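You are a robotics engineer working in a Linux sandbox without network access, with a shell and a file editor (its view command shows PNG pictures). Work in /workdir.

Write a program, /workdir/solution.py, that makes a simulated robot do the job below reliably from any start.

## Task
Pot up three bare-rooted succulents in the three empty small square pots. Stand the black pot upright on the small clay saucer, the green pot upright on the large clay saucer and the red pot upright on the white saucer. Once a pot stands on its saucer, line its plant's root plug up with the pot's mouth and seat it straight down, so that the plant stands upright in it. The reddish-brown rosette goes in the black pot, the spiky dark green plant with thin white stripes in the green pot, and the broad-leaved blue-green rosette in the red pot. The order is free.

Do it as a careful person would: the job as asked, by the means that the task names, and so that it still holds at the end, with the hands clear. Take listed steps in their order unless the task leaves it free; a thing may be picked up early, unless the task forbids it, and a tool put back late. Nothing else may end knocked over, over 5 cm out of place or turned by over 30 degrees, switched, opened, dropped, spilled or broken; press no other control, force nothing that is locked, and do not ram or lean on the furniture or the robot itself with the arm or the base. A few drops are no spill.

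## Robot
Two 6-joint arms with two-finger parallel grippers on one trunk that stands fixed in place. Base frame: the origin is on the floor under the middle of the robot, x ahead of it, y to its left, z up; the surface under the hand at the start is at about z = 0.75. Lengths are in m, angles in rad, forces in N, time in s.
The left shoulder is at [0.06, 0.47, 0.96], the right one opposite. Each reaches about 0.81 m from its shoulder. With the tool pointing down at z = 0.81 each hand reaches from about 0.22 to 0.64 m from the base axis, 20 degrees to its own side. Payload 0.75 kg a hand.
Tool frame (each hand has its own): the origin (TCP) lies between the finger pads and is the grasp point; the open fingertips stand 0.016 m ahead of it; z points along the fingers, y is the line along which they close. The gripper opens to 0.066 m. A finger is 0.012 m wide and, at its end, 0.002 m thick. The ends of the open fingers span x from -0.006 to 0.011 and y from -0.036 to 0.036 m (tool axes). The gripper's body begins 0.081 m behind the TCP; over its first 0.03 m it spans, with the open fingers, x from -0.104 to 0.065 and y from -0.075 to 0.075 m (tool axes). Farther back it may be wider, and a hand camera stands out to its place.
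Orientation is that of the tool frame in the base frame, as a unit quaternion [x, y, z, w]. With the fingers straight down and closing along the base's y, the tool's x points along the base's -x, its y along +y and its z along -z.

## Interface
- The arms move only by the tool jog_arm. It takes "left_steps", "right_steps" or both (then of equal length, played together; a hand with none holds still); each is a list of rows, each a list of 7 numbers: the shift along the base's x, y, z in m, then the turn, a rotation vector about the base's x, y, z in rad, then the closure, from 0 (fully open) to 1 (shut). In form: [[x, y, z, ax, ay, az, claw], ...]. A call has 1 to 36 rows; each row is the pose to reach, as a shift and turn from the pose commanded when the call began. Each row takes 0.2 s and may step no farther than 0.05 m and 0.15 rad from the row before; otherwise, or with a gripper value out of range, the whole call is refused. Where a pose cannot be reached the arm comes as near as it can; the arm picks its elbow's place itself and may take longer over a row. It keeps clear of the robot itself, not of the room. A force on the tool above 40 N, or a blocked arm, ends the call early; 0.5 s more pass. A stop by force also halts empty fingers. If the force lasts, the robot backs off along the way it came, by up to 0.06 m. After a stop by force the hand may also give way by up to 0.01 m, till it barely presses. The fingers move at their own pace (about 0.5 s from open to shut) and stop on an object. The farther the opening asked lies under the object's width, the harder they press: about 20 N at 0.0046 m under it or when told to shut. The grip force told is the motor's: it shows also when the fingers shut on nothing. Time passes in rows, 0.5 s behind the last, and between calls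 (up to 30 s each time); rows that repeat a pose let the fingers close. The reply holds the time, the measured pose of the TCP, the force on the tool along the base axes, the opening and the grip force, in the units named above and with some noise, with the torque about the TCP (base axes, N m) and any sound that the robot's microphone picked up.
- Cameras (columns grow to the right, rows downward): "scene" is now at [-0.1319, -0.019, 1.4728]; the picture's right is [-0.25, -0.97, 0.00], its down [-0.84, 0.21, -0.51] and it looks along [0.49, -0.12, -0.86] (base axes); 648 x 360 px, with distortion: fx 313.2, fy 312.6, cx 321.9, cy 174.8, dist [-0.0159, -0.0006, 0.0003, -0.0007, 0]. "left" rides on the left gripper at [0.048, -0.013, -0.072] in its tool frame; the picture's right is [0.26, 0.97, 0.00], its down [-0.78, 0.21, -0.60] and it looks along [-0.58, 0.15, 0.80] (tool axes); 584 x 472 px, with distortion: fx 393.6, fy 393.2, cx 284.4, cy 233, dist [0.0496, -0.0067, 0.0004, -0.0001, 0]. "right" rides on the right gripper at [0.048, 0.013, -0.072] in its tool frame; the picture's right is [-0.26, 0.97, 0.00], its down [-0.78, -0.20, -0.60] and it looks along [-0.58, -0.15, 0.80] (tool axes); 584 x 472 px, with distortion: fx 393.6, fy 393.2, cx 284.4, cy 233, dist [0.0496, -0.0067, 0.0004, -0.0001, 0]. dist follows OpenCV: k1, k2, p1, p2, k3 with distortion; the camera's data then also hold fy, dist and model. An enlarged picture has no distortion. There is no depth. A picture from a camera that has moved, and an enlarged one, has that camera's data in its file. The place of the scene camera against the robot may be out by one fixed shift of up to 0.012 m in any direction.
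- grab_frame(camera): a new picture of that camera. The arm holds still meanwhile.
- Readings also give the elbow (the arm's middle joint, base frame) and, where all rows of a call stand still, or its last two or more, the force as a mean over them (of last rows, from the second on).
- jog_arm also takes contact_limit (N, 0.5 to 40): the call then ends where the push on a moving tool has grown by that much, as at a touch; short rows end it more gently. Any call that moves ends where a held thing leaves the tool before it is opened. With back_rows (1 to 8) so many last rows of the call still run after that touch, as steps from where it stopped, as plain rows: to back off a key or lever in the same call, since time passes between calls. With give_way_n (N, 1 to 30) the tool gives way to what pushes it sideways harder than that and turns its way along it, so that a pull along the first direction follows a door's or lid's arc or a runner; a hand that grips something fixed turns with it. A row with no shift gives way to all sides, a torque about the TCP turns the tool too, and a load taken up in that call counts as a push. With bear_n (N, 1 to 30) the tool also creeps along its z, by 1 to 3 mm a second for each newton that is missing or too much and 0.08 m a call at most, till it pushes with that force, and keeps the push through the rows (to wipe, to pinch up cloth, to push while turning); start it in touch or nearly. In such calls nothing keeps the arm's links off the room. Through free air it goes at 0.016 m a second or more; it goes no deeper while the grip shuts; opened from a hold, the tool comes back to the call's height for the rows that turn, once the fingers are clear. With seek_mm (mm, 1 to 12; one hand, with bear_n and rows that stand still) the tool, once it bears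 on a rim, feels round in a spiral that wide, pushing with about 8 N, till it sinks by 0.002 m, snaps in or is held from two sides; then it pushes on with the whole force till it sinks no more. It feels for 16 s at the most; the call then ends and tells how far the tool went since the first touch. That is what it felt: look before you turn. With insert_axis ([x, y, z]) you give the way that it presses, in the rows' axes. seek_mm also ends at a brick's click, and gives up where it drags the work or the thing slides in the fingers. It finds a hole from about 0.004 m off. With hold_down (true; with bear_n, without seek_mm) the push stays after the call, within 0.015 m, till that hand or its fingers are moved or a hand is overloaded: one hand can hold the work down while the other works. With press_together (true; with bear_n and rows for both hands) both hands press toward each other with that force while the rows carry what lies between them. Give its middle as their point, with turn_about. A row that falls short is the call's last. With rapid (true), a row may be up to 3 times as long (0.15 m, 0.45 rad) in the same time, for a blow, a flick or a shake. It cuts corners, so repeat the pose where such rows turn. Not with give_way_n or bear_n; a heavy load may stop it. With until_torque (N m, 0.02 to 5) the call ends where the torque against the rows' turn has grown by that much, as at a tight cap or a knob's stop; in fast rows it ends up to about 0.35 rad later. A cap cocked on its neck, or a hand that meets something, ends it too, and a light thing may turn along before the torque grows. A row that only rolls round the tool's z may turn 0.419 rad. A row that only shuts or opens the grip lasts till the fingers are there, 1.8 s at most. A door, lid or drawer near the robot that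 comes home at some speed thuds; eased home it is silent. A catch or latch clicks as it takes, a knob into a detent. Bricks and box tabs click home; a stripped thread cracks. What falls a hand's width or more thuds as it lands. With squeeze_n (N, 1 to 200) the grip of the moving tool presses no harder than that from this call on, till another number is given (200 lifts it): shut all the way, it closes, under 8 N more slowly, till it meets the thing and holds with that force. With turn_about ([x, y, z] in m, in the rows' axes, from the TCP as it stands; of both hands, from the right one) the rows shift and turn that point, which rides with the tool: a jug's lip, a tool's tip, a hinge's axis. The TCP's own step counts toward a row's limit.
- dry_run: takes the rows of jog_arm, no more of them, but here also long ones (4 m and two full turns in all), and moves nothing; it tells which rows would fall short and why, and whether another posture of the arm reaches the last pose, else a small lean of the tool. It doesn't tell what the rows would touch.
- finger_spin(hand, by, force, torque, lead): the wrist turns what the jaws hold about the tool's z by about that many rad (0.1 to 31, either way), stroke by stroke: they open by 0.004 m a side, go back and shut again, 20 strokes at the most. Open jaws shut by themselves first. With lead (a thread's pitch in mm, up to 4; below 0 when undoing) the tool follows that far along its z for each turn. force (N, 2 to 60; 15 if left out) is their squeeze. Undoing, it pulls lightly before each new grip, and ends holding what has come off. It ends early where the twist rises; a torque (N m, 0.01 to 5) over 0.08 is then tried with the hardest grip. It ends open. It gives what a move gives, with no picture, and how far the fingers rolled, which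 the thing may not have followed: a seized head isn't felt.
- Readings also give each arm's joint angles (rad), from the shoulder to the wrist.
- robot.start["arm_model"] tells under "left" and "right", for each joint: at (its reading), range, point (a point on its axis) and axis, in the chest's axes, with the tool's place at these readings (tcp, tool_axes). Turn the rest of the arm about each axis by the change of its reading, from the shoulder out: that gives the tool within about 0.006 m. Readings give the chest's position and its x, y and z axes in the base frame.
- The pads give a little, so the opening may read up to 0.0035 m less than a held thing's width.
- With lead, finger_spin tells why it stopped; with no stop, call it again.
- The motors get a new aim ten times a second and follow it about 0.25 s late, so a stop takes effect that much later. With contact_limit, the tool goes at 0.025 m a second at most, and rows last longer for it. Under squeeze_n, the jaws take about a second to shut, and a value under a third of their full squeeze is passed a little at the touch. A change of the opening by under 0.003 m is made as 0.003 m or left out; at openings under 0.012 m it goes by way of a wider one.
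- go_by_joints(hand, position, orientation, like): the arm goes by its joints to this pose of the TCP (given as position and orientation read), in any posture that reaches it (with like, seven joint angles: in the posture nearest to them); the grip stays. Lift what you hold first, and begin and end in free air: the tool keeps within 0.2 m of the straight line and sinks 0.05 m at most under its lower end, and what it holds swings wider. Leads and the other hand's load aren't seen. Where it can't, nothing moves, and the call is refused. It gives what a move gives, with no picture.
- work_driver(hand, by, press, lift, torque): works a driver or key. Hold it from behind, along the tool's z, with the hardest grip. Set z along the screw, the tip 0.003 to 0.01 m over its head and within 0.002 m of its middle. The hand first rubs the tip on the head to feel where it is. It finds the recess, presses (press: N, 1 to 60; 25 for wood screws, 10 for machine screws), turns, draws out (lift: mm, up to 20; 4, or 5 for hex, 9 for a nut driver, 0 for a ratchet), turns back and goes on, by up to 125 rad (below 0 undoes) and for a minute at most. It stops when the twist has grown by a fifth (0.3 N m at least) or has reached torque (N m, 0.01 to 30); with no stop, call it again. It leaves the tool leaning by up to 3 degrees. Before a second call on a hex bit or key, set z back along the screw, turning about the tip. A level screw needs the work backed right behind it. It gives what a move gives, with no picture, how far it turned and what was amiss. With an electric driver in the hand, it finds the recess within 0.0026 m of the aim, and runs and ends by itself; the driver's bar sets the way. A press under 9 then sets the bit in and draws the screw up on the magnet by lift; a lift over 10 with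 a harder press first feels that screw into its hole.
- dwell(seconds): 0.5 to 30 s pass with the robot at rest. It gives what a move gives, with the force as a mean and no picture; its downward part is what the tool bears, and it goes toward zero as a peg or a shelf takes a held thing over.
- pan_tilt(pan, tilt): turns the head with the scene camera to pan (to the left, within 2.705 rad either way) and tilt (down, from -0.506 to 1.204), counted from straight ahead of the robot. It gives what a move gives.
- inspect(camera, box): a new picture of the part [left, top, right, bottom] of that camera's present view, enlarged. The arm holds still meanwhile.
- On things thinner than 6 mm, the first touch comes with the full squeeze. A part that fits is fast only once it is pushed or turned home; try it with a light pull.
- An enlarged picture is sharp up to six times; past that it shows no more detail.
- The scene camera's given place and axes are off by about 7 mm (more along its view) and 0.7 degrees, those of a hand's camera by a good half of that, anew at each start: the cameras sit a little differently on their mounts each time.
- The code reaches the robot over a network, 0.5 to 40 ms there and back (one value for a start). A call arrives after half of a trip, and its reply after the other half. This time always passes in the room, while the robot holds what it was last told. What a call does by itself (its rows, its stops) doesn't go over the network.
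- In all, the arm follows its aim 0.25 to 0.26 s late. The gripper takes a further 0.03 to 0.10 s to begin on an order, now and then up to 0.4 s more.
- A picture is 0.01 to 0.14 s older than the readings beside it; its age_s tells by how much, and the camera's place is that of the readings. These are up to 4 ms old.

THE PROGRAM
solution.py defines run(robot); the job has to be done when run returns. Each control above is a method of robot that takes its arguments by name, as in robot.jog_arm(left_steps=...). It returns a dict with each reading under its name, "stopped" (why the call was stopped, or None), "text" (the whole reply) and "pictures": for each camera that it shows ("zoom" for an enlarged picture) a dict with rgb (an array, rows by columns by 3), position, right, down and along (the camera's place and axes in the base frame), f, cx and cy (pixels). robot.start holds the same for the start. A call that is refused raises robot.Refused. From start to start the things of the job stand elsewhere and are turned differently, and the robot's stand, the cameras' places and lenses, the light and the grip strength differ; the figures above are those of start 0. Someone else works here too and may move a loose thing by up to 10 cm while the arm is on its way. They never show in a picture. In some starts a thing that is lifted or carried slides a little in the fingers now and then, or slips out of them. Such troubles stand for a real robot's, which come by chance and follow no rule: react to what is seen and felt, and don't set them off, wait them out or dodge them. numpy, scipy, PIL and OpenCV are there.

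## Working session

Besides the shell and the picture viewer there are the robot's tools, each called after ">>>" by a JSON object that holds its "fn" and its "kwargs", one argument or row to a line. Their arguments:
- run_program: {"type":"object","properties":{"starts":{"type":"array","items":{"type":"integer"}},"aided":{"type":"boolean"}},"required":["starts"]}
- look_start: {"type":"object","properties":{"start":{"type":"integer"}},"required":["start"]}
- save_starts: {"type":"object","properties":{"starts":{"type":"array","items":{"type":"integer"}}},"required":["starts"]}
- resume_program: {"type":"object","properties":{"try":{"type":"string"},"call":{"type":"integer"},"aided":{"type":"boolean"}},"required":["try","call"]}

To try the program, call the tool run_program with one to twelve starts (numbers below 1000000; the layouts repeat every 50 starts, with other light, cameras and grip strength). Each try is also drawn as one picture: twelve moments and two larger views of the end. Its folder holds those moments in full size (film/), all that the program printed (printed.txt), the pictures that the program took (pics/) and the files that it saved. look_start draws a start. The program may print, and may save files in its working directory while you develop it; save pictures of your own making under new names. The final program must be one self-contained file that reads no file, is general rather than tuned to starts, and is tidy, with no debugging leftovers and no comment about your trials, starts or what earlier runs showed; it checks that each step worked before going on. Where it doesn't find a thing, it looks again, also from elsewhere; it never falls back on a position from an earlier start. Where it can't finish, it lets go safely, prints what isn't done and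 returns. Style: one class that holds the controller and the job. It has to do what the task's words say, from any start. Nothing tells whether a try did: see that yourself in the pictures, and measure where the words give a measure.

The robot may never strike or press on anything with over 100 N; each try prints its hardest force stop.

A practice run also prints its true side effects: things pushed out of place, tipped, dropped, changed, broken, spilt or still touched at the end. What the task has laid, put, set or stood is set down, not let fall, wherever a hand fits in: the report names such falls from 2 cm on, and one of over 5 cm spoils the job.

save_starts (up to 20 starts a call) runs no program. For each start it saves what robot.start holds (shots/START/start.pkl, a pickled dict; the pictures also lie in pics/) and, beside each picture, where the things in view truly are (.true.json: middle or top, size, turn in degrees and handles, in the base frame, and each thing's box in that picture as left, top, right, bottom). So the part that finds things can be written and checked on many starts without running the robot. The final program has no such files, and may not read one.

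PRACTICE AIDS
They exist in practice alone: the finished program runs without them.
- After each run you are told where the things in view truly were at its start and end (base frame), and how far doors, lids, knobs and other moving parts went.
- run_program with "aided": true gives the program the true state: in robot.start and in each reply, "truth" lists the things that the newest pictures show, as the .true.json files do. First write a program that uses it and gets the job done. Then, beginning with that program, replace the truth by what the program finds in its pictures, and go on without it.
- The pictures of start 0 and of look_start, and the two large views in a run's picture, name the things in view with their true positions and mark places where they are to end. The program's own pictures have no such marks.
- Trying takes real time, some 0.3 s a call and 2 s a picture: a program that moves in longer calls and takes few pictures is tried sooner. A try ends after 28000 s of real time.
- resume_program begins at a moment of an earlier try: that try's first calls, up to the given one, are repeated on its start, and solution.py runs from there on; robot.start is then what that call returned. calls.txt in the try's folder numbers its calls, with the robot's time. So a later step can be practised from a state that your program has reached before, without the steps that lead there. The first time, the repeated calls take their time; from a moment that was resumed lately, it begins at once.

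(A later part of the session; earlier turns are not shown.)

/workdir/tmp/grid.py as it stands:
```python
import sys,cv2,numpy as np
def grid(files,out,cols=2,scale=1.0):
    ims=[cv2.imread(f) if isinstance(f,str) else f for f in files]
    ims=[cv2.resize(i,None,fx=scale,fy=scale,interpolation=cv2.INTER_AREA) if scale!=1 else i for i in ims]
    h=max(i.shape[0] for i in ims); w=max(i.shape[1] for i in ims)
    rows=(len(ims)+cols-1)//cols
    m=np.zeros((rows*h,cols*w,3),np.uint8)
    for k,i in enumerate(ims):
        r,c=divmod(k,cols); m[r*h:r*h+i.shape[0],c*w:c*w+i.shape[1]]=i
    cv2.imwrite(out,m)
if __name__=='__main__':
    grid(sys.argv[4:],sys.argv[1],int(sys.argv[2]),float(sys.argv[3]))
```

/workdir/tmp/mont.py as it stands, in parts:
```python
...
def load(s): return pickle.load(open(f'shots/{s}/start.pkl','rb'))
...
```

```bash
cd /workdir && sed -i 's/side (\\d) pitch/side (\\d+) pitch/' tmp/t20.py && python3 tmp/t20.py '039*' HOU HAW ECH | cut -c1-150; grep -n "FOUND\|PICK\|BACKOUT" runs/039_start150/log.txt | cut -c1-420 | tail -8; tail -30 runs/039_start150/log.txt | cut -c1-160
```

```text
50 HOU s177 p0.25 w49 drop  3 tilt  1 | insert  -1   1   0 |  -4   0   0 |   0   0   0 end tilt 0  estdrop 3.4 tips 0.8
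51 HOU s180 p0.05 w50 drop  2 tilt  1 | insert   0   0   0 |   2  -1   2 |   0   0   0 end tilt 0  estdrop 2.6 tips 2.3
52 HOU s177 p0.25 w47 drop  5 tilt  0 | insert   0   0   0 |  -3  -3   1 |   2  -1  -6 end tilt 0  estdrop 4.1 tips 3.0
53 HOU s180 p0.05 w50 drop  0 tilt  1 | insert   0   0  -1 |   0   0   0 |   0   0   0 end tilt 0  estdrop 1.8 tips 2.1
54 HOU s180 p0.05 w50 drop  2 tilt  0 | insert   0   0   0 |   0   0   0 |   0   0   0 end tilt 0  estdrop 1.3 tips 1.7
55 HOU s180 p0.05 w50 drop  4 tilt  0 | insert   0   0   0 |   0   0   0 |   0   0   0 end tilt 0  estdrop 1.5 tips 2.0
56 HOU s90 p0.25 w50 drop  3 tilt  0 | insert  -1   1   0 |   0  -1   0 |   0   0   0 end tilt 0  estdrop 2.6 tips 1.9
57 HOU s90 p0.25 w49 drop  4 tilt  0 | insert  -1   1   0 |   0   0   0 |   0   0   0 end tilt 0  estdrop 3.0 tips 1.8
58 HOU s180 p0.05 w51 drop  0 tilt  1 | insert   0   1  -1 |   0   0   0 |   0   0   0 end tilt 0  estdrop -1.6 tips 1.0
59 HOU s0 p0.05 w50 drop  1 tilt  0 | insert  -1   0   0 |   0   0   0 |   0   0   0 end tilt 0  estdrop 0.8 tips 2.1
60 HOU s180 p0.05 w50 drop  2 tilt  1 | insert   0   0   0 |   0   0   0 |   0   0   0 end tilt 0  estdrop 0.9 tips 1.2
61 HOU s0 p0.05 w52 drop  4 tilt  2 | insert   1   2  -1 |  -2  -2   0 |   0   0   0 end tilt 0  estdrop 1.5 tips 1.4
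50 HAW s38 p0.45 w24 drop  1 tilt  1 | insert   0   0   0 |   0   0   0 |   0   0   0 end tilt 0  estdrop 0.4 tips 7.5
51 HAW s176 p0.45 w32 drop -1 tilt  2 | insert   0   0   1 |   0   0   0 |   0   0   0 end tilt 0  estdrop -0.2 tips 10.8
52 HAW s176 p0.45 w29 drop -1 tilt  3 | insert  -1   0   0 |   0   0   0 |   0   0   0 end tilt 0  estdrop -0.5 tips 7.6
53 HAW s230 p0.45 w36 drop -1 tilt  2 | insert  -1  -1  -1 |   0   0   0 |   0   0   0 end tilt 0  estdrop -0.9 tips 5.6
54 HAW s230 p0.45 w34 drop -1 tilt  3 | insert  -3   1  -1 |   0   0   0 |   0   0   0 end tilt 0  estdrop -2.0 tips 0.9
55 HAW s38 p0.45 w24 drop  0 tilt  1 | insert  -1   0   0 |   0   0   0 |   0   0   0 end tilt 0  estdrop -0.4 tips 7.0
56 HAW s230 p0.45 w38 drop  0 tilt  1 | insert  -1   0   0 |  -1   0   0 |   0   0   0 end tilt 0  estdrop -1.6 tips 6.8
57 HAW s176 p0.45 w30 drop  0 tilt  2 | insert   0   0   1 |   0  -2   2 |   0   0   0 end tilt 0  estdrop -0.7 tips 4.2
58 HAW s90 p0.60 w33 drop  0 tilt  1 | insert  -1  -1  -1 |  -5   5  -5 |   1  -3  -1 end tilt 0  estdrop -0.6 tips 1.1
59 HAW s230 p0.45 w35 drop  1 tilt  1 | insert   1   1   1 |   0   0   0 |   0   0   0 end tilt 0  estdrop 0.2 tips 3.1
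60 HAW s176 p0.45 w30 drop -1 tilt  2 | insert   1   0   0 |   0   0   0 |   0   0   0 end tilt 0  estdrop -0.8 tips 8.8
61 HAW s38 p0.45 w24 drop  0 tilt  1 | insert   0  -2   2 |   0   0   0 |   0   0   0 end tilt 0  estdrop 0.3 tips 6.2
50 ECH s135 p0.05 w48 drop  2 tilt  2 | insert  -3   0   0 |   1  -2   0 |   0   0   0 end tilt 0  estdrop 1.4 tips 0.6
51 ECH s310 p0.05 w49 drop  5 tilt  0 | insert   0   0   0 |   0  -1   0 |   0   0   0 end tilt 0  estdrop 1.6 tips 1.5
52 ECH s135 p0.05 w49 drop  0 tilt  1 | insert   1   1   1 |   0   0   1 |   1  -1   0 end tilt 0  estdrop 0.0 tips 1.4
53 ECH s135 p0.05 w49 drop  2 tilt  1 | insert   0   0   0 |   0   0  -1 |   0   0   0 end tilt 0  estdrop 1.1 tips 0.5
54 ECH s310 p0.05 w49 drop  2 tilt  0 | insert   1   1  -1 |   0   0   0 |   0   0   0 end tilt 0  estdrop 0.6 tips 2.2
55 ECH s135 p0.05 w49 drop  3 tilt  1 | insert  -2  -1   2 |   1   1   1 |   0   0   0 end tilt 0  estdrop 2.1 tips 2.4
56 ECH s310 p0.05 w49 drop  4 tilt  1 | insert   2   2   1 |   0   1   0 |   0   0   0 end tilt 0  estdrop 3.2 tips 2.1
57 ECH s135 p0.05 w49 drop  2 tilt  1 | insert   0   0   1 |   0   0   0 |   0   0   0 end tilt 0  estdrop 0.1 tips 0.8
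58 ECH s135 p0.25 w49 drop  4 tilt  1 | insert  -1   0   0 |   2   0   0 |   0  -1  -2 end tilt 0  estdrop 1.5 tips -0.4
59 ECH s310 p0.05 w49 drop  3 tilt  1 | insert  -1  -1  -1 |   0   0   0 |   0   0   0 end tilt 0  estdrop 1.3 tips 0.8
60 ECH s310 p0.05 w49 drop  1 tilt  0 | insert   0   0  -1 |   0   0   0 |   0   0   0 end tilt 0  estdrop -0.6 tips 2.4
61 ECH s310 p0.05 w49 drop  0 tilt  1 | insert   1   0  -1 |   0   0   0 |   0   0   0 end tilt 0  estdrop 0.2 tips 0.9
195:90 PICK black pot left cost 0.25 side 180 pitch 0.25 rel yaw -52 {'name': 'red houseleek nursery pot', 'centre': [0.351, 0.126, 0.779], 'size': [0.051, 0.051, 0.058], 'yaw': -12.0, 'tilt': 0, 'foot_top_z': [0.75, 0.808], 'call': 89}
276:124 FOUND white saucer[-7.2 0.4 -0.4|0|t0/0] large clay saucer[-3.6 1.6 0.2|0|t0/0] small clay saucer[0.1 2.7 0.1|0|t1/0] red pot[-7.3 0.6 -0.2|-0|t1/0] green pot[-3.6 2.9 0.4|-1|t0/0] black pot[1.1 2.5 -0.3|-1|t1/0] blue-green rosette[-8.9 0.9 -0.0|-1|t0/0] spiky plant[-1.8 4.0 0.4|-0|t0/0] reddish rosette[2.6 3.2 -0.0|-2|t0/0]
277:124 PICK reddish rosette left cost 0.23 side 177 pitch 0.25 rel yaw 56 {'name': 'red houseleek', 'centre': [0.468, 0.272, 0.793], 'size': [0.052, 0.055, 0.086], 'yaw': -145.0, 'tilt': 0, 'foot_top_z': [0.75, 0.836], 'call': 123}
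343:161 FOUND white saucer[-6.8 0.0 -0.4|0|t0/0] large clay saucer[-2.5 1.2 0.2|0|t0/0] small clay saucer[1.2 2.1 0.7|0|t1/0] red pot[-7.0 0.3 -0.1|-1|t1/0] green pot[-2.4 2.9 0.4|-1|t0/0] black pot[3.8 2.0 -1.4|-1|t1/0] blue-green rosette[-8.6 0.6 0.0|-1|t0/0] spiky plant[-0.4 4.0 0.4|-0|t0/0] reddish rosette[4.5 1.3 -1.0|-0|t2/0]
344:161 PICK green pot right cost 0.29 side 90 pitch 0.25 rel yaw 40 {'name': 'zebra haworthia nursery pot', 'centre': [0.324, -0.072, 0.779], 'size': [0.051, 0.051, 0.058], 'yaw': -172.0, 'tilt': 0, 'foot_top_z': [0.75, 0.808], 'call': 160}
423:197 FOUND white saucer[-6.4 -0.1 -0.5|0|t0/0] large clay saucer[-2.7 1.5 0.9|0|t1/0] small clay saucer[1.3 2.0 0.6|0|t1/0] red pot[-6.7 0.3 -0.0|-1|t1/0] green pot[-1.8 0.8 0.2|-1|t1/0] black pot[3.9 1.9 -1.4|-1|t1/0] blue-green rosette[-8.4 0.7 0.1|-1|t0/0] spiky plant[-0.3 3.9 0.4|-0|t0/0] reddish rosette[4.7 1.4 -0.7|-0|t2/0]
424:197 PICK spiky plant right cost 0.74 side 38 pitch 0.45 rel yaw -39 {'name': 'zebra haworthia', 'centre': [0.306, 0.045, 0.803], 'size': [0.063, 0.061, 0.106], 'yaw': -12.0, 'tilt': 0, 'foot_top_z': [0.75, 0.856], 'call': 196}
568:249 FOUND white saucer[-6.3 -0.1 -0.5|0|t0/0] large clay saucer[-2.4 1.4 0.5|0|t1/0] small clay saucer[1.4 2.0 0.6|0|t1/0] red pot[-6.6 0.3 -0.0|-1|t1/0] green pot[-2.3 0.7 1.2|-0|t1/0] black pot[3.9 2.0 -1.4|-1|t1/0] blue-green rosette[-8.3 0.7 0.1|-1|t0/0] spiky plant MISSING reddish rosette[4.4 1.5 -0.1|-0|t2/0]
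243     left 243 spiky plant 88 0.42 [164.9 493.9 8.0|168|t78/0]
243     left 243 spiky plant 138 0.51 [132.9 442.4 9.3|-76|t90/0]
243     left 243 spiky plant 75 0.46 [202.4 378.7 13.5|-99|t77/0]
243     left 243 spiky plant 80 0.58 [195.2 314.5 16.8|-145|t90/0]
244   move left [ 27.7 318.   50.6] err [-2.6 -0.9  2.2 -0.  -0.1  0. ] w 65.9
245   move right [-31.   80.2 -54.5] err [-0.9 -1.2 -2.2 -0.5  0.3 -0.1] w 65.9
246     right 246 fingers 67 1.00 
246     right 246 spiky plant 67 0.60 [138.6 -287.1 10.4|153|t77/0]
246     right 246 spiky plant 71 0.62 [138.5 -286.6 9.7|-123|t77/0]
246     right 246 spiky plant 80 0.61 [137.9 -287.1 7.6|49|t74/0]
246     right 246 spiky plant 78 0.50 [138.4 -289.3 14.1|-46|t76/0]
246     right 246 spiky plant 70 0.51 [140.0 -296.0 11.5|-24|t81/0]
247   move right [  0.9 241.2   2.2] err [ 1.6  0.5 -1.  -0.2  0.1 -0.1] w 65.9
248     right 248 fingers 67 1.00 
248     right 248 spiky plant 48 0.35 [148.2 111.8 -11.0|-46|t0/0]
248     right 248 spiky plant 47 0.39 [150.0 111.5 -11.0|168|t0/0]
248     right 248 spiky plant 279 0.23 [21.6 8.2 -2.5|32|t0/0]
248     right 248 spiky plant 275 0.36 [7.3 2.9 -2.5|114|t0/0]
248     right 248 spiky plant 69 0.60 [185.5 87.5 13.2|72|t75/0]
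248     right 248 spiky plant 119 0.41 [161.8 65.9 16.1|-133|t84/0]
248     right 248 spiky plant 67 0.62 [165.2 73.7 13.8|70|t94/0]
248     right 248 spiky plant 71 0.51 [209.8 96.8 7.4|-80|t77/0]
248     right 248 spiky plant 68 0.50 [209.3 95.8 7.4|60|t79/0]
248     right 248 spiky plant 62 0.34 [120.0 9.5 6.6|-34|t89/0]
248     right 248 spiky plant 77 0.37 [133.2 8.0 6.3|120|t87/0]
248     right 248 spiky plant 75 0.38 [134.9 10.0 8.4|-59|t89/0]
248     right 248 spiky plant 49 0.39 [106.9 6.8 9.3|143|t86/0]
248     right 248 spiky plant 84 0.30 [96.3 14.0 6.6|-163|t92/0]
249   move right [  28.3 -320.5   51. ] err [-0.9  0.3  1.6  0.4  0.3  0. ] w 65.9
249 FOUND white saucer[-6.3 -0.1 -0.5|0|t0/0] large clay saucer[-2.4 1.4 0.5|0|t1/0] small clay saucer[1.4 2.0 0.6|0|t1/0] red pot[-6.6 0.3 -0.0|-1|t1/0] green 
```

View /workdir/runs/039_start150/film.png

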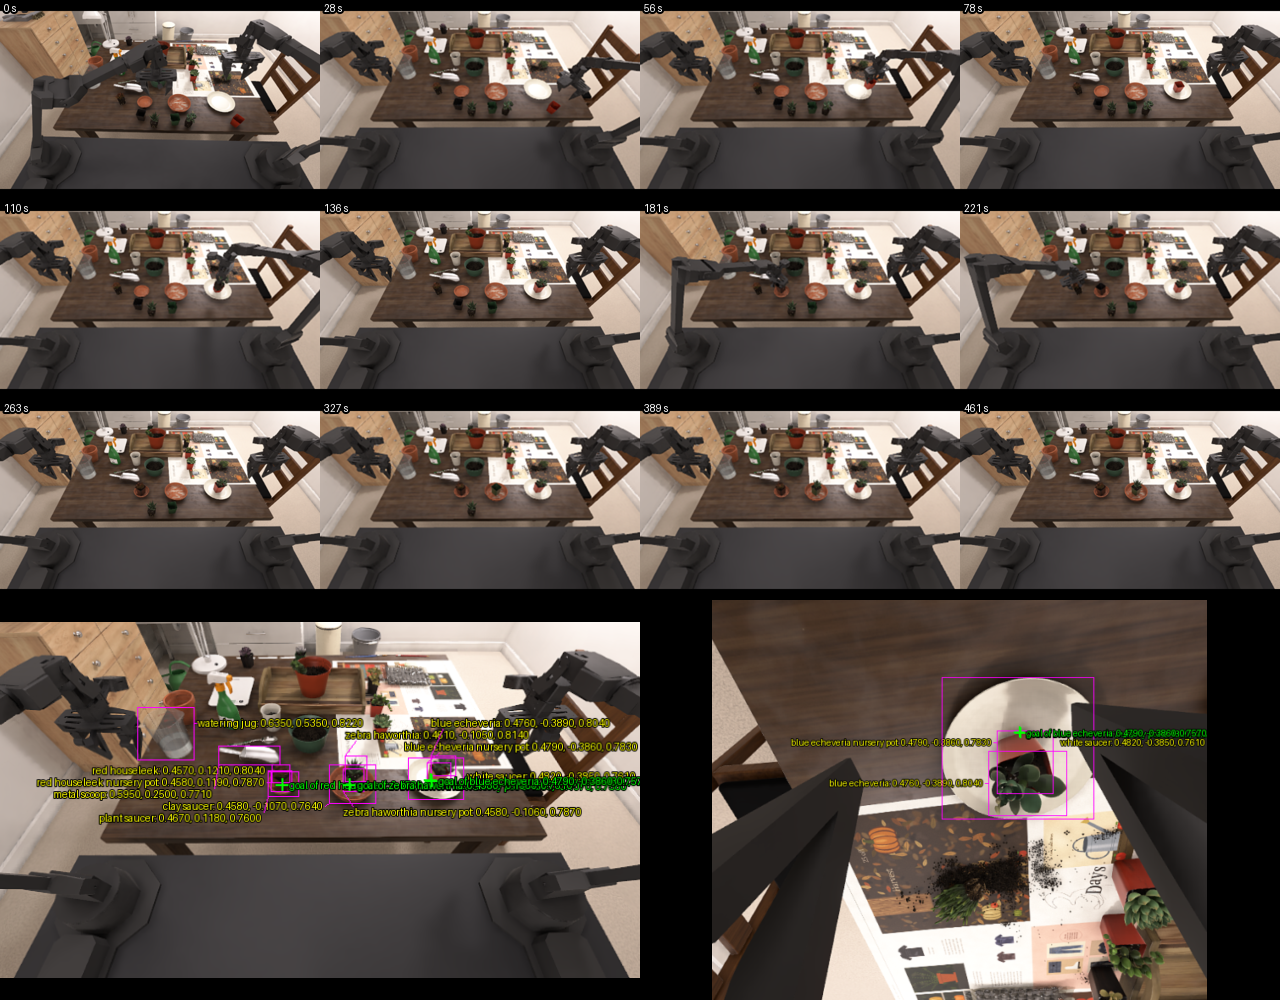

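```bash
cd /workdir && awk '/SURVEY/{n++} n==7' runs/039_start150/log.txt | head -40 | cut -c1-120; ls runs/039_start150/v23*.jpg; for r in runs/039*; do awk '/PLACED/{split($0,a," "); nm=a[3]" "a[4]; go=1} go&&/scene/&&index($0,nm)&&seen{print $3,$4,$5,$6,$7,$8; go=0; seen=0} /SURVEY/{seen=go;k=0}' $r/log.txt | tr '\n' ';' | sed 's/\[[^;]*//g'; echo; done
```

```text
225 SURVEY
227   move right [-115.3 -277.   110.1] err [ 0.3  0.5  0.4  0.1 -0.1  0.1] w 65.9
228     scene 228 white saucer 184 0.82 [-6.3 -0.1 -0.5|0|t0/0]
228     scene 228 large clay saucer 173 0.90 [-2.4 1.4 0.5|0|t1/0]
228     scene 228 small clay saucer 89 0.93 [1.5 2.0 0.6|0|t1/0]
228     scene 228 red pot 88 1.00 [-6.6 0.2 -0.0|-1|t1/0]
229     scene 229 green pot 141 0.91 [-2.3 0.7 1.2|-0|t1/0]
229     scene 229 green pot 141 0.91 [-2.3 0.7 1.2|-0|t1/0]
229     scene 228 black pot 66 0.88 [4.0 2.0 -1.4|-1|t1/0]
229     scene 228 blue-green rosette 144 0.65 [-8.3 0.7 0.1|-1|t0/0]
230     scene 230 spiky plant 179 0.40 [-3.3 1.2 1.3|2|t1/0]
230     scene 230 spiky plant 178 0.39 [-4.5 7.6 0.2|-8|t5/0]
231     scene 231 spiky plant 214 0.38 [-2.8 -7.4 1.2|-136|t0/0]
231     scene 231 spiky plant 190 0.31 [2.3 2.8 1.2|-147|t0/0]
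232     scene 232 spiky plant 263 0.21 [117.7 166.3 -11.0|-80|t0/0]
232     scene 232 spiky plant 269 0.31 [130.3 173.7 -11.0|-74|t0/0]
233     scene 233 spiky plant 181 0.39 [4.7 1.3 1.2|-74|t0/0]
233     scene 233 spiky plant 172 0.41 [-3.9 1.3 1.2|4|t0/0]
234     scene 234 spiky plant 278 0.11 [134.4 339.9 -11.0|-109|t0/0]
234     scene 234 spiky plant 266 0.09 [131.9 354.7 -11.0|-39|t0/0]
235     scene 235 spiky plant 286 0.33 [184.7 -359.9 -11.0|136|t0/0]
235     scene 235 spiky plant 250 0.38 [184.6 -359.1 -11.0|54|t0/0]
236     scene 236 spiky plant 239 0.29 [179.7 93.3 8.0|-121|t81/0]
236     scene 236 spiky plant 260 0.28 [170.8 93.2 11.4|54|t81/0]
236     scene 236 spiky plant 295 0.26 [241.0 183.4 11.8|-21|t85/0]
236     scene 236 spiky plant 292 0.29 [230.6 189.0 10.8|159|t75/0]
236     scene 236 spiky plant 274 0.28 [170.4 80.3 12.6|-135|t90/0]
237     scene 237 spiky plant 109 0.34 [132.9 -282.8 14.6|-52|t79/0]
237     scene 237 spiky plant 88 0.28 [104.4 -397.8 8.7|-113|t90/0]
237     scene 237 spiky plant 93 0.37 [107.1 -401.1 16.5|85|t87/0]
237     scene 237 spiky plant 92 0.34 [133.8 -277.5 13.9|166|t85/0]
237     scene 237 spiky plant 79 0.30 [102.5 -396.2 10.9|-104|t91/0]
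238     scene 238 spiky plant 123 0.38 [100.1 -36.8 6.5|38|t76/0]
238     scene 238 spiky plant 103 0.41 [92.9 -12.2 5.2|74|t73/0]
238     scene 238 spiky plant 78 0.25 [107.0 -32.8 9.6|124|t86/0]
238     scene 238 spiky plant 137 0.23 [106.4 -31.4 9.2|175|t83/0]
238     scene 238 spiky plant 67 0.25 [95.2 -29.6 6.3|-63|t90/0]
238     scene 228 reddish rosette 112 0.40 [4.1 1.8 -0.4|-0|t2/0]
239     scene 239 reddish rosette 106 0.91 [4.4 1.8 -0.1|-0|t2/0]
239     scene 239 reddish rosette 106 0.91 [4.4 1.8 -0.1|-0|t2/0]
runs/039_start150/v230.jpg
runs/039_start150/v231.jpg
runs/039_start150/v232.jpg
runs/039_start150/v233.jpg
runs/039_start150/v234.jpg
runs/039_start150/v235.jpg
runs/039_start150/v236.jpg
runs/039_start150/v237.jpg
runs/039_start150/v238.jpg
runs/039_start150/v239.jpg
58 red pot 188 0.93 ;90 blue-green rosette 167 0.69 ;124 black pot 188 0.93 ;161 reddish rosette 108 0.85 ;196 green pot 188 0.96 ;230 spiky plant 179 0.40 ;
74 red pot 188 0.97 ;108 blue-green rosette 156 0.64 ;139 green pot 188 0.98 ;177 black pot 188 0.96 ;212 reddish rosette 112 0.83 ;245 spiky plant 217 0.72 ;
48 red pot 188 0.94 ;84 blue-green rosette 114 0.80 ;121 black pot 188 0.86 ;152 reddish rosette 104 0.88 ;184 green pot 188 0.92 ;219 spiky plant 218 0.59 ;
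55 black pot 188 0.96 ;86 reddish rosette 107 0.86 ;116 red pot 188 0.91 ;147 blue-green rosette 168 0.75 ;176 green pot 188 0.92 ;208 spiky plant 177 0.68 ;
51 black pot 188 0.80 ;80 red pot 188 0.76 ;113 blue-green rosette 153 0.74 ;144 reddish rosette 104 0.86 ;188 green pot 188 0.85 ;221 spiky plant 179 0.81 ;
66 red pot 188 0.91 ;103 blue-green rosette 164 0.68 ;134 black pot 188 0.95 ;168 reddish rosette 109 0.84 ;204 green pot 188 0.99 ;239 spiky plant 211 0.80 ;
50 black pot 188 0.90 ;83 reddish rosette 107 0.91 ;119 red pot 188 0.89 ;157 blue-green rosette 150 0.68 ;191 green pot 188 0.92 ;224 spiky plant 181 0.76 ;
51 red pot 188 0.85 ;84 blue-green rosette 114 0.77 ;119 black pot 188 0.82 ;152 reddish rosette 107 0.86 ;190 green pot 188 0.88 ;236 spiky plant 220 0.86 ;
62 black pot 188 0.96 ;101 reddish rosette 104 0.80 ;136 red pot 188 0.97 ;170 blue-green rosette 171 0.69 ;208 green pot 188 0.97 ;245 spiky plant 208 0.85 ;
74 red pot 188 0.96 ;105 blue-green rosette 157 0.81 ;141 black pot 188 0.96 ;173 reddish rosette 119 0.90 ;205 green pot 188 0.94 ;242 spiky plant 171 0.86 ;
59 black pot 188 0.87 ;87 red pot 188 0.90 ;125 reddish rosette 105 0.85 ;160 blue-green rosette 148 0.79 ;190 green pot 188 0.95 ;228 spiky plant 221 0.81 ;
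59 black pot 188 0.89 ;89 reddish rosette 117 0.91 ;120 red pot 188 0.95 ;155 blue-green rosette 155 0.66 ;186 green pot 188 0.91 ;219 spiky plant 188 0.93 ;
```

```bash
cd /workdir && python3 tmp/grid.py tmp/g.png 2 1 runs/039_start150/v230.jpg runs/039_start152/v219.jpg runs/039_start150/v090.jpg runs/039_start151/v108.jpg
```

```text
(no output)
```

View /workdir/tmp/g.png

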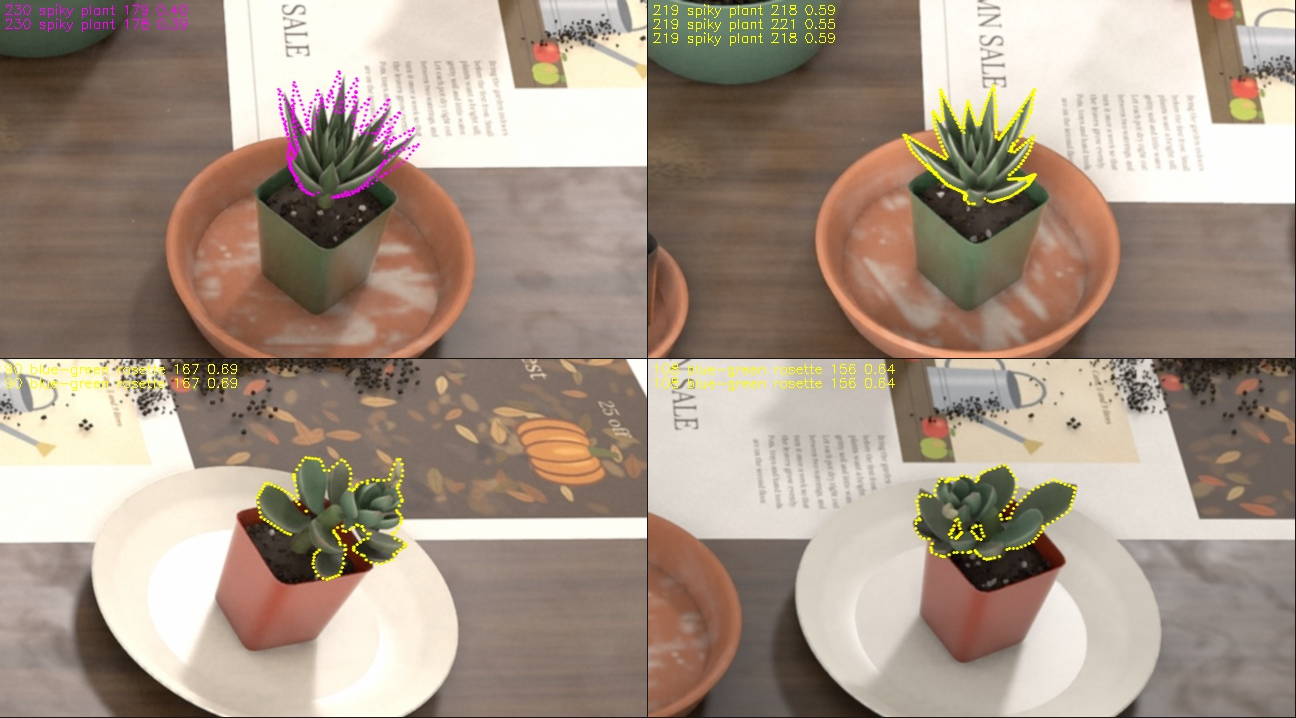

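```bash
cd /workdir && cat > tmp/t42.py <<'EOF'
import sys,glob,pickle,numpy as np
N=['red houseleek','zebra haworthia','blue echeveria']
for run in sorted(glob.glob('/workdir/runs/0*')):
    try: st,calls=pickle.load(open(run+'/tap.pkl','rb'))
    except Exception: continue
    for i,(n,kw,r) in enumerate(calls):
        if r.get('stopped') and 'left the tool' in r['stopped']:
            h='left' if 'left_steps' in kw else 'right'; rows=kw[h+'_steps']
            j=max(k for k in range(i) if calls[k][0]=='jog_arm'); q=calls[j][2]
            P=np.array(q[h+'_position'])
            def near(r):
                T=[t for t in r.get('truth',[]) if 'centre' in t and (t['name'] in N or 'nursery' in t['name'])]
                return min(T,key=lambda t:np.linalg.norm(P-t['centre'])) if T else None
            a=near(q); b=[t for t in r.get('truth',[]) if a and t['name']==a['name'] and 'centre' in t]
            print(run[-12:].replace('_start',' '),i+1,r['stopped'][11:17],'GRIP' if 'squeeze_n' in kw else 'move %d rows to %s'%(len(rows),np.round(np.array(rows[-1][:3])*1e3)),'w %.0f->%.0f'%(q[h+'_gripper_width']*1e3,r[h+'_gripper_width']*1e3),a and (a['name'][-6:],a['foot_top_z'][0],a['tilt']),b and (b[0]['foot_top_z'][0],b[0]['tilt']))
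EOF
python3 tmp/t42.py
```

```text
s/018 4 140 row 6  move 6 rows to [ 2.  3. 18.] w 56->41 ('everia', 0.744, 25) (0.75, 0)
/019 55 62 row 12 move 13 rows to [139.  -6.  61.] w 50->21 ('everia', 0.763, 1) (0.739, 78)
/023 67 191 row 10 move 12 rows to [103. -34.  47.] w 42->7 ('orthia', 0.757, 12) (0.739, 84)
036 100 65 row 4  GRIP w 66->23 ('orthia', 0.75, 0) (0.75, 1)
036 100 94 row 3  GRIP w 66->11 ('orthia', 0.75, 0) (0.75, 1)
036 100 405 row 6  move 6 rows to [ 9.  2. 30.] w 11->0 ('orthia', 0.765, 4) (0.738, 67)
036 102 134 row 5  move 6 rows to [ 3.  5. 42.] w 33->23 ('orthia', 0.749, 3) (0.757, 5)
036 102 373 row 4  GRIP w 66->28 ('orthia', 0.75, 0) (0.75, 1)
036 102 439 row 6  move 6 rows to [12.  2. 31.] w 30->17 ('orthia', 0.765, 3) (0.745, 17)
036 102 750 row 4  move 6 rows to [ 5.  6. 27.] w 35->11 ('everia', 0.741, 28) (0.744, 13)
036 107 43 row 5  GRIP w 66->31 ('orthia', 0.75, 0) (0.746, 15)
036 107 236 row 15 move 15 rows to [ -3.  -8. -56.] w 11->0 ('orthia', 0.792, 1) (0.731, 82)
036 107 693 row 6  move 6 rows to [11. -2. 30.] w 49->12 ('everia', 0.766, 0) (0.744, 86)
036 113 12 row 6  move 6 rows to [ 9.  2. 31.] w 48->20 ('orthia', 0.765, 0) (0.75, 0)
036 113 49 row 1  GRIP w 66->11 ('orthia', 0.75, 0) (0.749, 2)
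036 113 61 row 1  GRIP w 66->32 ('orthia', 0.75, 0) (0.748, 7)
036 116 12 row 1  move 6 rows to [11.  5. 30.] w 32->0 ('orthia', 0.76, 8) (0.737, 82)
036 116 424 row 5  move 6 rows to [ 5.  6. 29.] w 62->55 ('everia', 0.742, 23) (0.751, 18)
036 119 161 row 4  GRIP w 66->0 ('orthia', 0.75, 0) (0.747, 9)
036 119 248 row 5  move 6 rows to [ 2.  4. 43.] w 34->24 ('orthia', 0.75, 1) (0.756, 5)
036 119 419 row 2  GRIP w 66->0 ('orthia', 0.75, 0) (0.75, 0)
036 119 430 row 5  GRIP w 66->27 ('orthia', 0.75, 0) (0.75, 0)
036 122 59 row 3  move 6 rows to [ 3. -5. 40.] w 32->23 ('orthia', 0.749, 4) (0.75, 3)
036 122 817 row 1  move 26 rows to [ -8.   1. -45.] w 51->5 ('everia', 0.762, 19) (0.734, 80)
036 125 10 row 1  GRIP w 66->36 ('orthia', 0.75, 0) (0.75, 1)
036 125 139 row 6  move 6 rows to [ 5.  6. 43.] w 45->0 ('orthia', 0.75, 0) (0.742, 35)
036 125 693 row 7  move 14 rows to [-13.  -2. -34.] w 34->0 ('everia', 0.795, 1) (0.726, 76)
036 127 296 row 6  move 6 rows to [12.  1. 33.] w 45->39 ('everia', 0.763, 1) (0.776, 37)
037 101 56 row 4  move 6 rows to [ 2. -6. 38.] w 41->29 ('orthia', 0.75, 1) (0.754, 1)
037 101 234 row 17 move 28 rows to [-32.  12. -56.] w 29->17 ('orthia', 0.793, 1) (0.749, 3)
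037 101 360 row 6  move 6 rows to [ 4. -4. 42.] w 41->31 ('orthia', 0.75, 0) (0.748, 12)
037 103 78 row 6  move 6 rows to [10.  3. 30.] w 43->32 ('orthia', 0.749, 4) (0.747, 25)
037 105 292 row 1  move 6 rows to [ 2.  6. 46.] w 28->10 ('orthia', 0.749, 2) (0.75, 0)
037 114 520 row 1  GRIP w 66->48 ('everia', 0.75, 0) (0.75, 0)
037 115 32 row 15 move 28 rows to [  7.  -4. -49.] w 30->20 ('orthia', 0.793, 4) (0.75, 1)
037 115 268 row 8  GRIP w 66->0 ('orthia', 0.744, 7) (0.743, 9)
037 121 18 row 17 move 22 rows to [-14.   7. -67.] w 43->33 ('orthia', 0.796, 0) (0.748, 7)
037 123 13 row 6  move 6 rows to [10.  3. 32.] w 10->0 ('orthia', 0.762, 5) (0.734, 81)
```

```bash
cd /workdir; ls; wc -l src/*; cat src/a_head.py src/b_shapes.py src/b2_sets.py
```

```text
dev
pics
runs
shots
solution.py
src
src_v1
src_v2
src_v3
src_v4
start0
tmp
  149 src/a_head.py
   79 src/b1_leaves.py
   55 src/b2_sets.py
   83 src/b_shapes.py
  164 src/c_vision.py
  662 src/d_class.py
 1192 total
"""Pot up three succulents: each pot onto its saucer, then each plant into its pot.

Every thing is known by its shape.  Its outline is matched in the pictures, and one Kalman
filter keeps the poses of the things together with the errors of the cameras and of the arms'
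readings, so that each picture corrects all that the next move depends on.

Lengths are in m and angles in rad, but the shapes are written in mm.  A pose is a 4 x 4
matrix; a twist is a shift followed by a rotation vector.
"""
import math
from contextlib import suppress
from itertools import product
from types import SimpleNamespace

import cv2
import numpy as np
from scipy import ndimage
from scipy.spatial import ConvexHull
from scipy.spatial.transform import Rotation

MM = 0.001
TABLE = 0.75
UP = np.array([0.0, 0.0, 1.0])
SIDES = {"left": 1, "right": -1}
JOINTS = [0, 1, 3, 4, 5, 6]  # the entries of a joint reading that belong to real joints


# ---------------------------------------------------------------------------- geometry

def turn(vector):
    """The matrix of a rotation vector."""
    x, y, z = map(float, vector)
    skew, angle = np.array([[0, -z, y], [z, 0, -x], [-y, x, 0]]), math.hypot(x, y, z) + 1e-12
    return (np.eye(3) + math.sin(angle) / angle * skew
            + 2 * (math.sin(angle / 2) / angle) ** 2 * skew @ skew)


def frame(position, axes=np.eye(3)):
    pose = np.eye(4)
    pose[:3, :3], pose[:3, 3] = axes, position
    return pose


def upright(position, yaw):
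    return frame(position, turn(yaw * UP))


def spun(pose, angle):
    """A pose turned about its own z."""
    return pose @ upright([0, 0, 0], angle)


def inverse(pose):
    return frame(-pose[:3, 3] @ pose[:3, :3], pose[:3, :3].T)


def carry(pose, points):
    return points @ pose[:3, :3].T + pose[:3, 3]


def nudge(pose, twist):
    return frame(pose[:3, 3] + twist[:3], turn(twist[3:]) @ pose[:3, :3])


def shifted(pose, shift):
    return frame(pose[:3, 3] + shift, pose[:3, :3])


def between(start, end):
    """The twist that takes one pose to another."""
    rotation = Rotation.from_matrix(end[:3, :3] @ start[:3, :3].T).as_rotvec()
    return np.r_[end[:3, 3] - start[:3, 3], rotation]


def wrap(angle, period=2 * np.pi):
    return (angle + period / 2) % period - period / 2


def heading(pose):
    """How far a thing, or the line along which a tool closes, is turned about the vertical."""
    return np.arctan2(-pose[0, 1], pose[1, 1])


def lean(pose):
    return np.arccos(np.clip(pose[2, 2], -1, 1))


def pointing(yaw, pitch=0.0):
    """The axes of a tool that points down, leant forward by pitch and then turned by yaw."""
    return turn(yaw * UP) @ turn([0, np.pi - pitch, 0])


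def backed(pose, back, aside=0.0, under=0.0):
    """A tool's pose drawn back along its fingers, and shifted along its y and its x."""
    return pose @ frame([under, aside, -back])


def kinematics(links, angles):
    """The tool's pose at these joint angles, and the twist that each joint gives it."""
    pose, points, axes = np.eye(4), [], []
    for point, axis, angle in zip(links.points, links.axes, angles - links.zero):
        points.append(carry(pose, point))
        axes.append(pose[:3, :3] @ axis)
        rotation = turn(axis * angle)
        pose = pose @ frame(point - rotation @ point, rotation)
    pose = pose @ links.tool
    return pose, np.hstack([np.cross(axes, pose[:3, 3] - points), axes]).T


def joint_angles(links, goal, angles):
    """The joint angles near the given ones that bring the tool closest to a pose."""
    for _ in range(30):
        pose, jacobian = kinematics(links, angles)
        error = between(pose, goal)
        if np.abs(error).max() < 2e-5:
            break
        step = np.linalg.solve(jacobian.T @ jacobian + 2e-5 * np.eye(6), jacobian.T @ error)
        angles = angles + step / max(1, np.abs(step).max() / 0.35)
    return angles


def bearing(links, pose):
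    """The direction from an arm's shoulder to a pose."""
    x, y = pose[:2, 3] - links.points[0, :2]
    return np.arctan2(y, x)


def line(links, start, goal, step):
    """The tool's poses along a straight line, eased at both ends.  The tool turns the way
    round that keeps the wrist off its stop."""
    yaws = [bearing(links, pose) + wrap(heading(pose) - bearing(links, pose))
            for pose in (start, goal)]
    spin = np.r_[0, 0, 0, (yaws[1] - yaws[0]) * UP]
    rest = between(nudge(start, spin), goal)
    count = max(np.linalg.norm(rest[:3]) / step, (abs(spin[5]) + np.linalg.norm(rest[3:])) / 0.1)
    shares = (1 - np.cos(np.linspace(0, np.pi, int(count * np.pi / 2) + 3)[1:])) / 2
    return [nudge(nudge(start, share * spin), share * rest) for share in shares]


def strain(links, goal):
    """How awkward a pose is for an arm; it grows fast towards the end of a joint's range."""
    angles = joint_angles(links, goal, links.zero)
    if np.abs(between(kinematics(links, angles)[0], goal)).max() > MM:
        return np.inf
    _, shoulder, elbow, twist, wrist, roll = wrap(angles)
    margins = np.array([elbow - 0.75, 2.9 - elbow, shoulder + 1.7, 1.2 - shoulder, wrist - 0.2,
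                        2.1 - wrist, 1.7 - abs(twist), 3.0 - abs(roll)])
    return np.inf if margins.min() < 0 else np.exp(-margins / 0.15).sum() + 0.02 * abs(roll)

# ------------------------------------------------------------------------------ shapes

def circle(radius, height):
    angle = np.linspace(0, 2 * np.pi, 48, endpoint=False)
    return np.c_[radius * np.cos(angle), radius * np.sin(angle), np.full(48, height)]


def square(half, corner, height):
    """A level square with rounded corners."""
    angle = np.linspace(0, np.pi / 2, 4)
    arc = np.c_[np.c_[np.cos(angle), np.sin(angle)] * corner + half - corner, np.full(4, height)]
    return np.vstack([arc @ turn(k * np.pi / 2 * UP).T for k in range(4)])


def solid(*rings):
    """One convex part through the given rings of points."""
    return np.vstack(rings)[None] * MM


def finger_parts(opening):
    """The two wedge-shaped fingers, in the tool frame."""
    wedge = np.array([[5, 0, 16], [5, 1.3, 16], [19, 0, -55], [20, 29.8, -55]]) * MM
    wedge = np.vstack([wedge, wedge * [-1, 1, 1]]) + [0, opening / 2, 0]
    return np.array([wedge, wedge * [1, -1, 1]])


def block(xs, ys, zs):
    return np.array(list(product(xs, ys, zs))) * MM


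def gap(parts, points):
    """About the least distance of some points from convex parts; negative inside of one."""
    planes = [ConvexHull(part).equations for part in parts]
    return min((points @ plane[:, :3].T + plane[:, 3]).max(axis=1).min() for plane in planes)


def grip_at(yaw, pitch, tips, cost=0.0):
    """A pose of the tool in a thing's frame, and its cost.  The tool is turned by yaw degrees and
    leant by pitch; the fingertips lie ahead of, to the left of and above the thing's foot."""
    pose = backed(frame(np.multiply(tips, MM), pointing(0, pitch)), FINGERTIP)
    return spun(np.eye(4), np.radians(yaw)) @ pose, cost + pitch ** 2


def stances(thing, spot, tilt):
    """The poses in which a thing may rest at this tilt, with its middle over a spot."""
    yaws = np.arange(0, 2 * np.pi if tilt else thing.period or 0.1, np.pi / 8)
    rolls = np.arange(0, thing.period if tilt else 0.1, np.pi / 4 if thing.leafy else np.pi / 2)
    turns = [turn(yaw * UP) @ turn([0, tilt, 0]) @ turn(roll * UP)
             for yaw, roll in product(yaws, rolls)]
    return [frame(spot - [*axes[:2] @ thing.middle, (thing.points @ axes[2]).min()], axes)
            for axes in turns]


OPEN = 66 * MM
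FINGERTIP = 16 * MM
PALM = np.array([block((-32, 32), (-75, 75), (-115, -81)),
                 block((-20, 20), (-63, 63), (-81, -55)),
                 block((32, 65), (-27, 27), (-95, -68)),
                 block((-104, -32), (-25, 25), (-130, -81)),
                 block((-35, 35), (-35, 35), (-230, -115))])
POT_HEIGHT = 57.5 * MM
POT_FLOOR = 3 * MM
PLUG_HEIGHT = 45.5 * MM
POT = solid(square(20.6, 6.6, 0), square(25.5, 7.1, 57.5))
MOUTH = solid(square(24.3, 6, 57.5))
PLUG = solid(square(19, 8, 0), square(21.9, 8, 45.5))
SMALL_SAUCER = solid(circle(43.3, 0), circle(50.2, 18.4), circle(48.9, 20))
LARGE_SAUCER = solid(circle(65.2, 0), circle(75.1, 25.8), circle(74.3, 28))
WHITE_SAUCER = solid(circle(55, 0), circle(90, 18.3))

# Weights on log red, green and blue; their sum rises by about 1 from the table to the thing.
BLACK = np.array([-6.5, -3.5, 7.5])
GREEN = np.array([-4.0, 6.3, -1.8])
RED = np.array([3.0, -2.8, 0.5])
CLAY = np.array([4.0, -3.7, 1.3])
WHITE = np.array([0.3, 0.8, 0.7])
RUST = np.array([6.0, -1.0, -4.5])
LEAF = np.array([-4.5, 5.2, 0.5])
SOIL = np.array([-9.0, 4.5, 2.0])
GREY = np.array([-1.6, -4.5, 4.8])
SHADE = np.array([-1.3, -0.4, -0.2])


SQUARE = (0, 90, 180, 270)
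POT_GRIPS = [grip_at(yaw, pitch, (0, 0, 40)) for pitch in (0.05, 0.25, 0.45, 0.6) for yaw in SQUARE]
RIGHTING_GRIPS = [grip_at(yaw, pitch, (0, 0, 30)) for pitch in (0.7, 0.85, 1.05) for yaw in SQUARE]
# A plant is held above the height of its pot's rim, so that the plug can go down to the floor of
# the pot.  The open fingers have to pass between the leaves and then meet them squarely.
HOUSELEEK_GRIPS = [grip_at(*row) for row in (
    (0, 0.05, (0, -3.3, 56)), (180, 0.05, (0, 2.6, 56)), (130, 0.05, (0, -1, 56)),
    (310, 0.05, (0, 0.5, 56)), (5, 0.25, (8, -2.7, 56)), (177, 0.25, (-5, 3, 56)),
    (90, 0.25, (-9, -2.1, 56)), (230, 0.25, (9, 0.8, 56)), (310, 0.25, (2, -0.5, 56), 0.1),
    (135, 0.45, (-9, 2.5, 56), 0.6), (175, 0.45, (-4, 2, 56), 0.6), (300, 0.45, (4, -1, 56), 0.6))]
HAWORTHIA_GRIPS = [grip_at(*row) for row in (
    (225, 0.25, (-9, 1.2, 58), 0.2), (230, 0.45, (-7, 2, 65)), (230, 0.6, (-3, 2.3, 68)),
    (230, 0.75, (3, 2, 68)), (38, 0.45, (-9, -3.3, 66), 0.3), (38, 0.6, (-9, -4, 66), 0.2),
    (90, 0.6, (-9, 2, 66), 0.3), (176, 0.45, (-9, 8.3, 68), 0.3))]
ECHEVERIA_GRIPS = [grip_at(*row) for row in (
    (135, 0.05, (6, -4, 56)), (310, 0.05, (-3, 4.4, 56)), (135, 0.25, (8, -3, 56)),
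    (310, 0.25, (4, 4.4, 56)), (15, 0.25, (6, -2, 56), 1), (197, 0.25, (2, 4.5, 56), 1),
    (135, 0.45, (9, -3, 56), 0.6), (310, 0.45, (6, 4, 56), 0.6))]
# Each thing: its name, its tint, its hue, and its shape and floor or its leaves and grips.  The hue
# is by how much log red/green, log green/blue and log brightness differ from the table's.
SETS = [
    (("white saucer", WHITE, (-0.24, -0.2, 1.1), WHITE_SAUCER, 4 * MM),
     ("red pot", RED, (0.82, 0.19, -0.1)),
     ("blue-green rosette", LEAF, (-0.34, 0.04, 0.1), ECHEVERIA, ECHEVERIA_GRIPS)),
    (("large clay saucer", CLAY, (0.18, 0.05, 0.55), LARGE_SAUCER, 8 * MM),
     ("green pot", GREEN, (-0.49, 0.12, -0.3)),
     ("spiky plant", LEAF, (-0.32, 0.04, -0.1), HAWORTHIA, HAWORTHIA_GRIPS)),
    (("small clay saucer", CLAY, (0.25, 0.11, 0.5), SMALL_SAUCER, 8 * MM),
     ("black pot", BLACK, (-0.11, -0.15, -0.8)),
     ("reddish rosette", RUST, (0.13, 0.16, -0.3), HOUSELEEK, HOUSELEEK_GRIPS)),
]
HUES = np.array([[1, -1, 0], [0, 1, -1], [1 / 3, 1 / 3, 1 / 3]]).T
CELL = 4 * MM
AREA = np.moveaxis(np.mgrid[0.2:0.63:CELL, -0.6:0.6:CELL, TABLE:1][..., 0], 0, -1)
JITTER = np.array([1, 1, 1, 2, 2, 2]) * 0.0004
DRIFT = np.array([0.003, 0.005, 0.005, 0.008, 0.008, 0.008])
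SHIFT = np.array([0.001, 0.001, 0.0003, 0.005, 0.005, 0.02])
SLIDE = np.array([0.0007, 0.0007, 0.0007, 0.015, 0.015, 0.015])
ASKEW = np.array([0.014, 0.014, 0.018, 0.05, 0.035, 0.035])
SCATTER = np.vstack([np.zeros(6), np.random.default_rng(0).normal(size=(700, 6))])
STEADY = np.array([0.002, 0.002, 0.001, 0.02, 0.02, 0.05])
TOTTERING = np.array([0.006, 0.006, 0.006, 0.15, 0.15, 0.2])
MIN_FIT, SURE_LEAFY_FIT, SURE_FIT, MIN_SEEN = 0.45, 0.6, 0.7, 20
MIN_MARKS, SURE_MARKS = 14, 40
LYING, FALLEN = 0.8, 1.45
LOOKOUTS = (0.36, 0.12)
SQUEEZE = 20
NARROWEST, WIDEST = 18 * MM, 56 * MM
DETOUR = 3
MOVES = 22


class Setback(Exception):
    """A step did not go as it should."""
```

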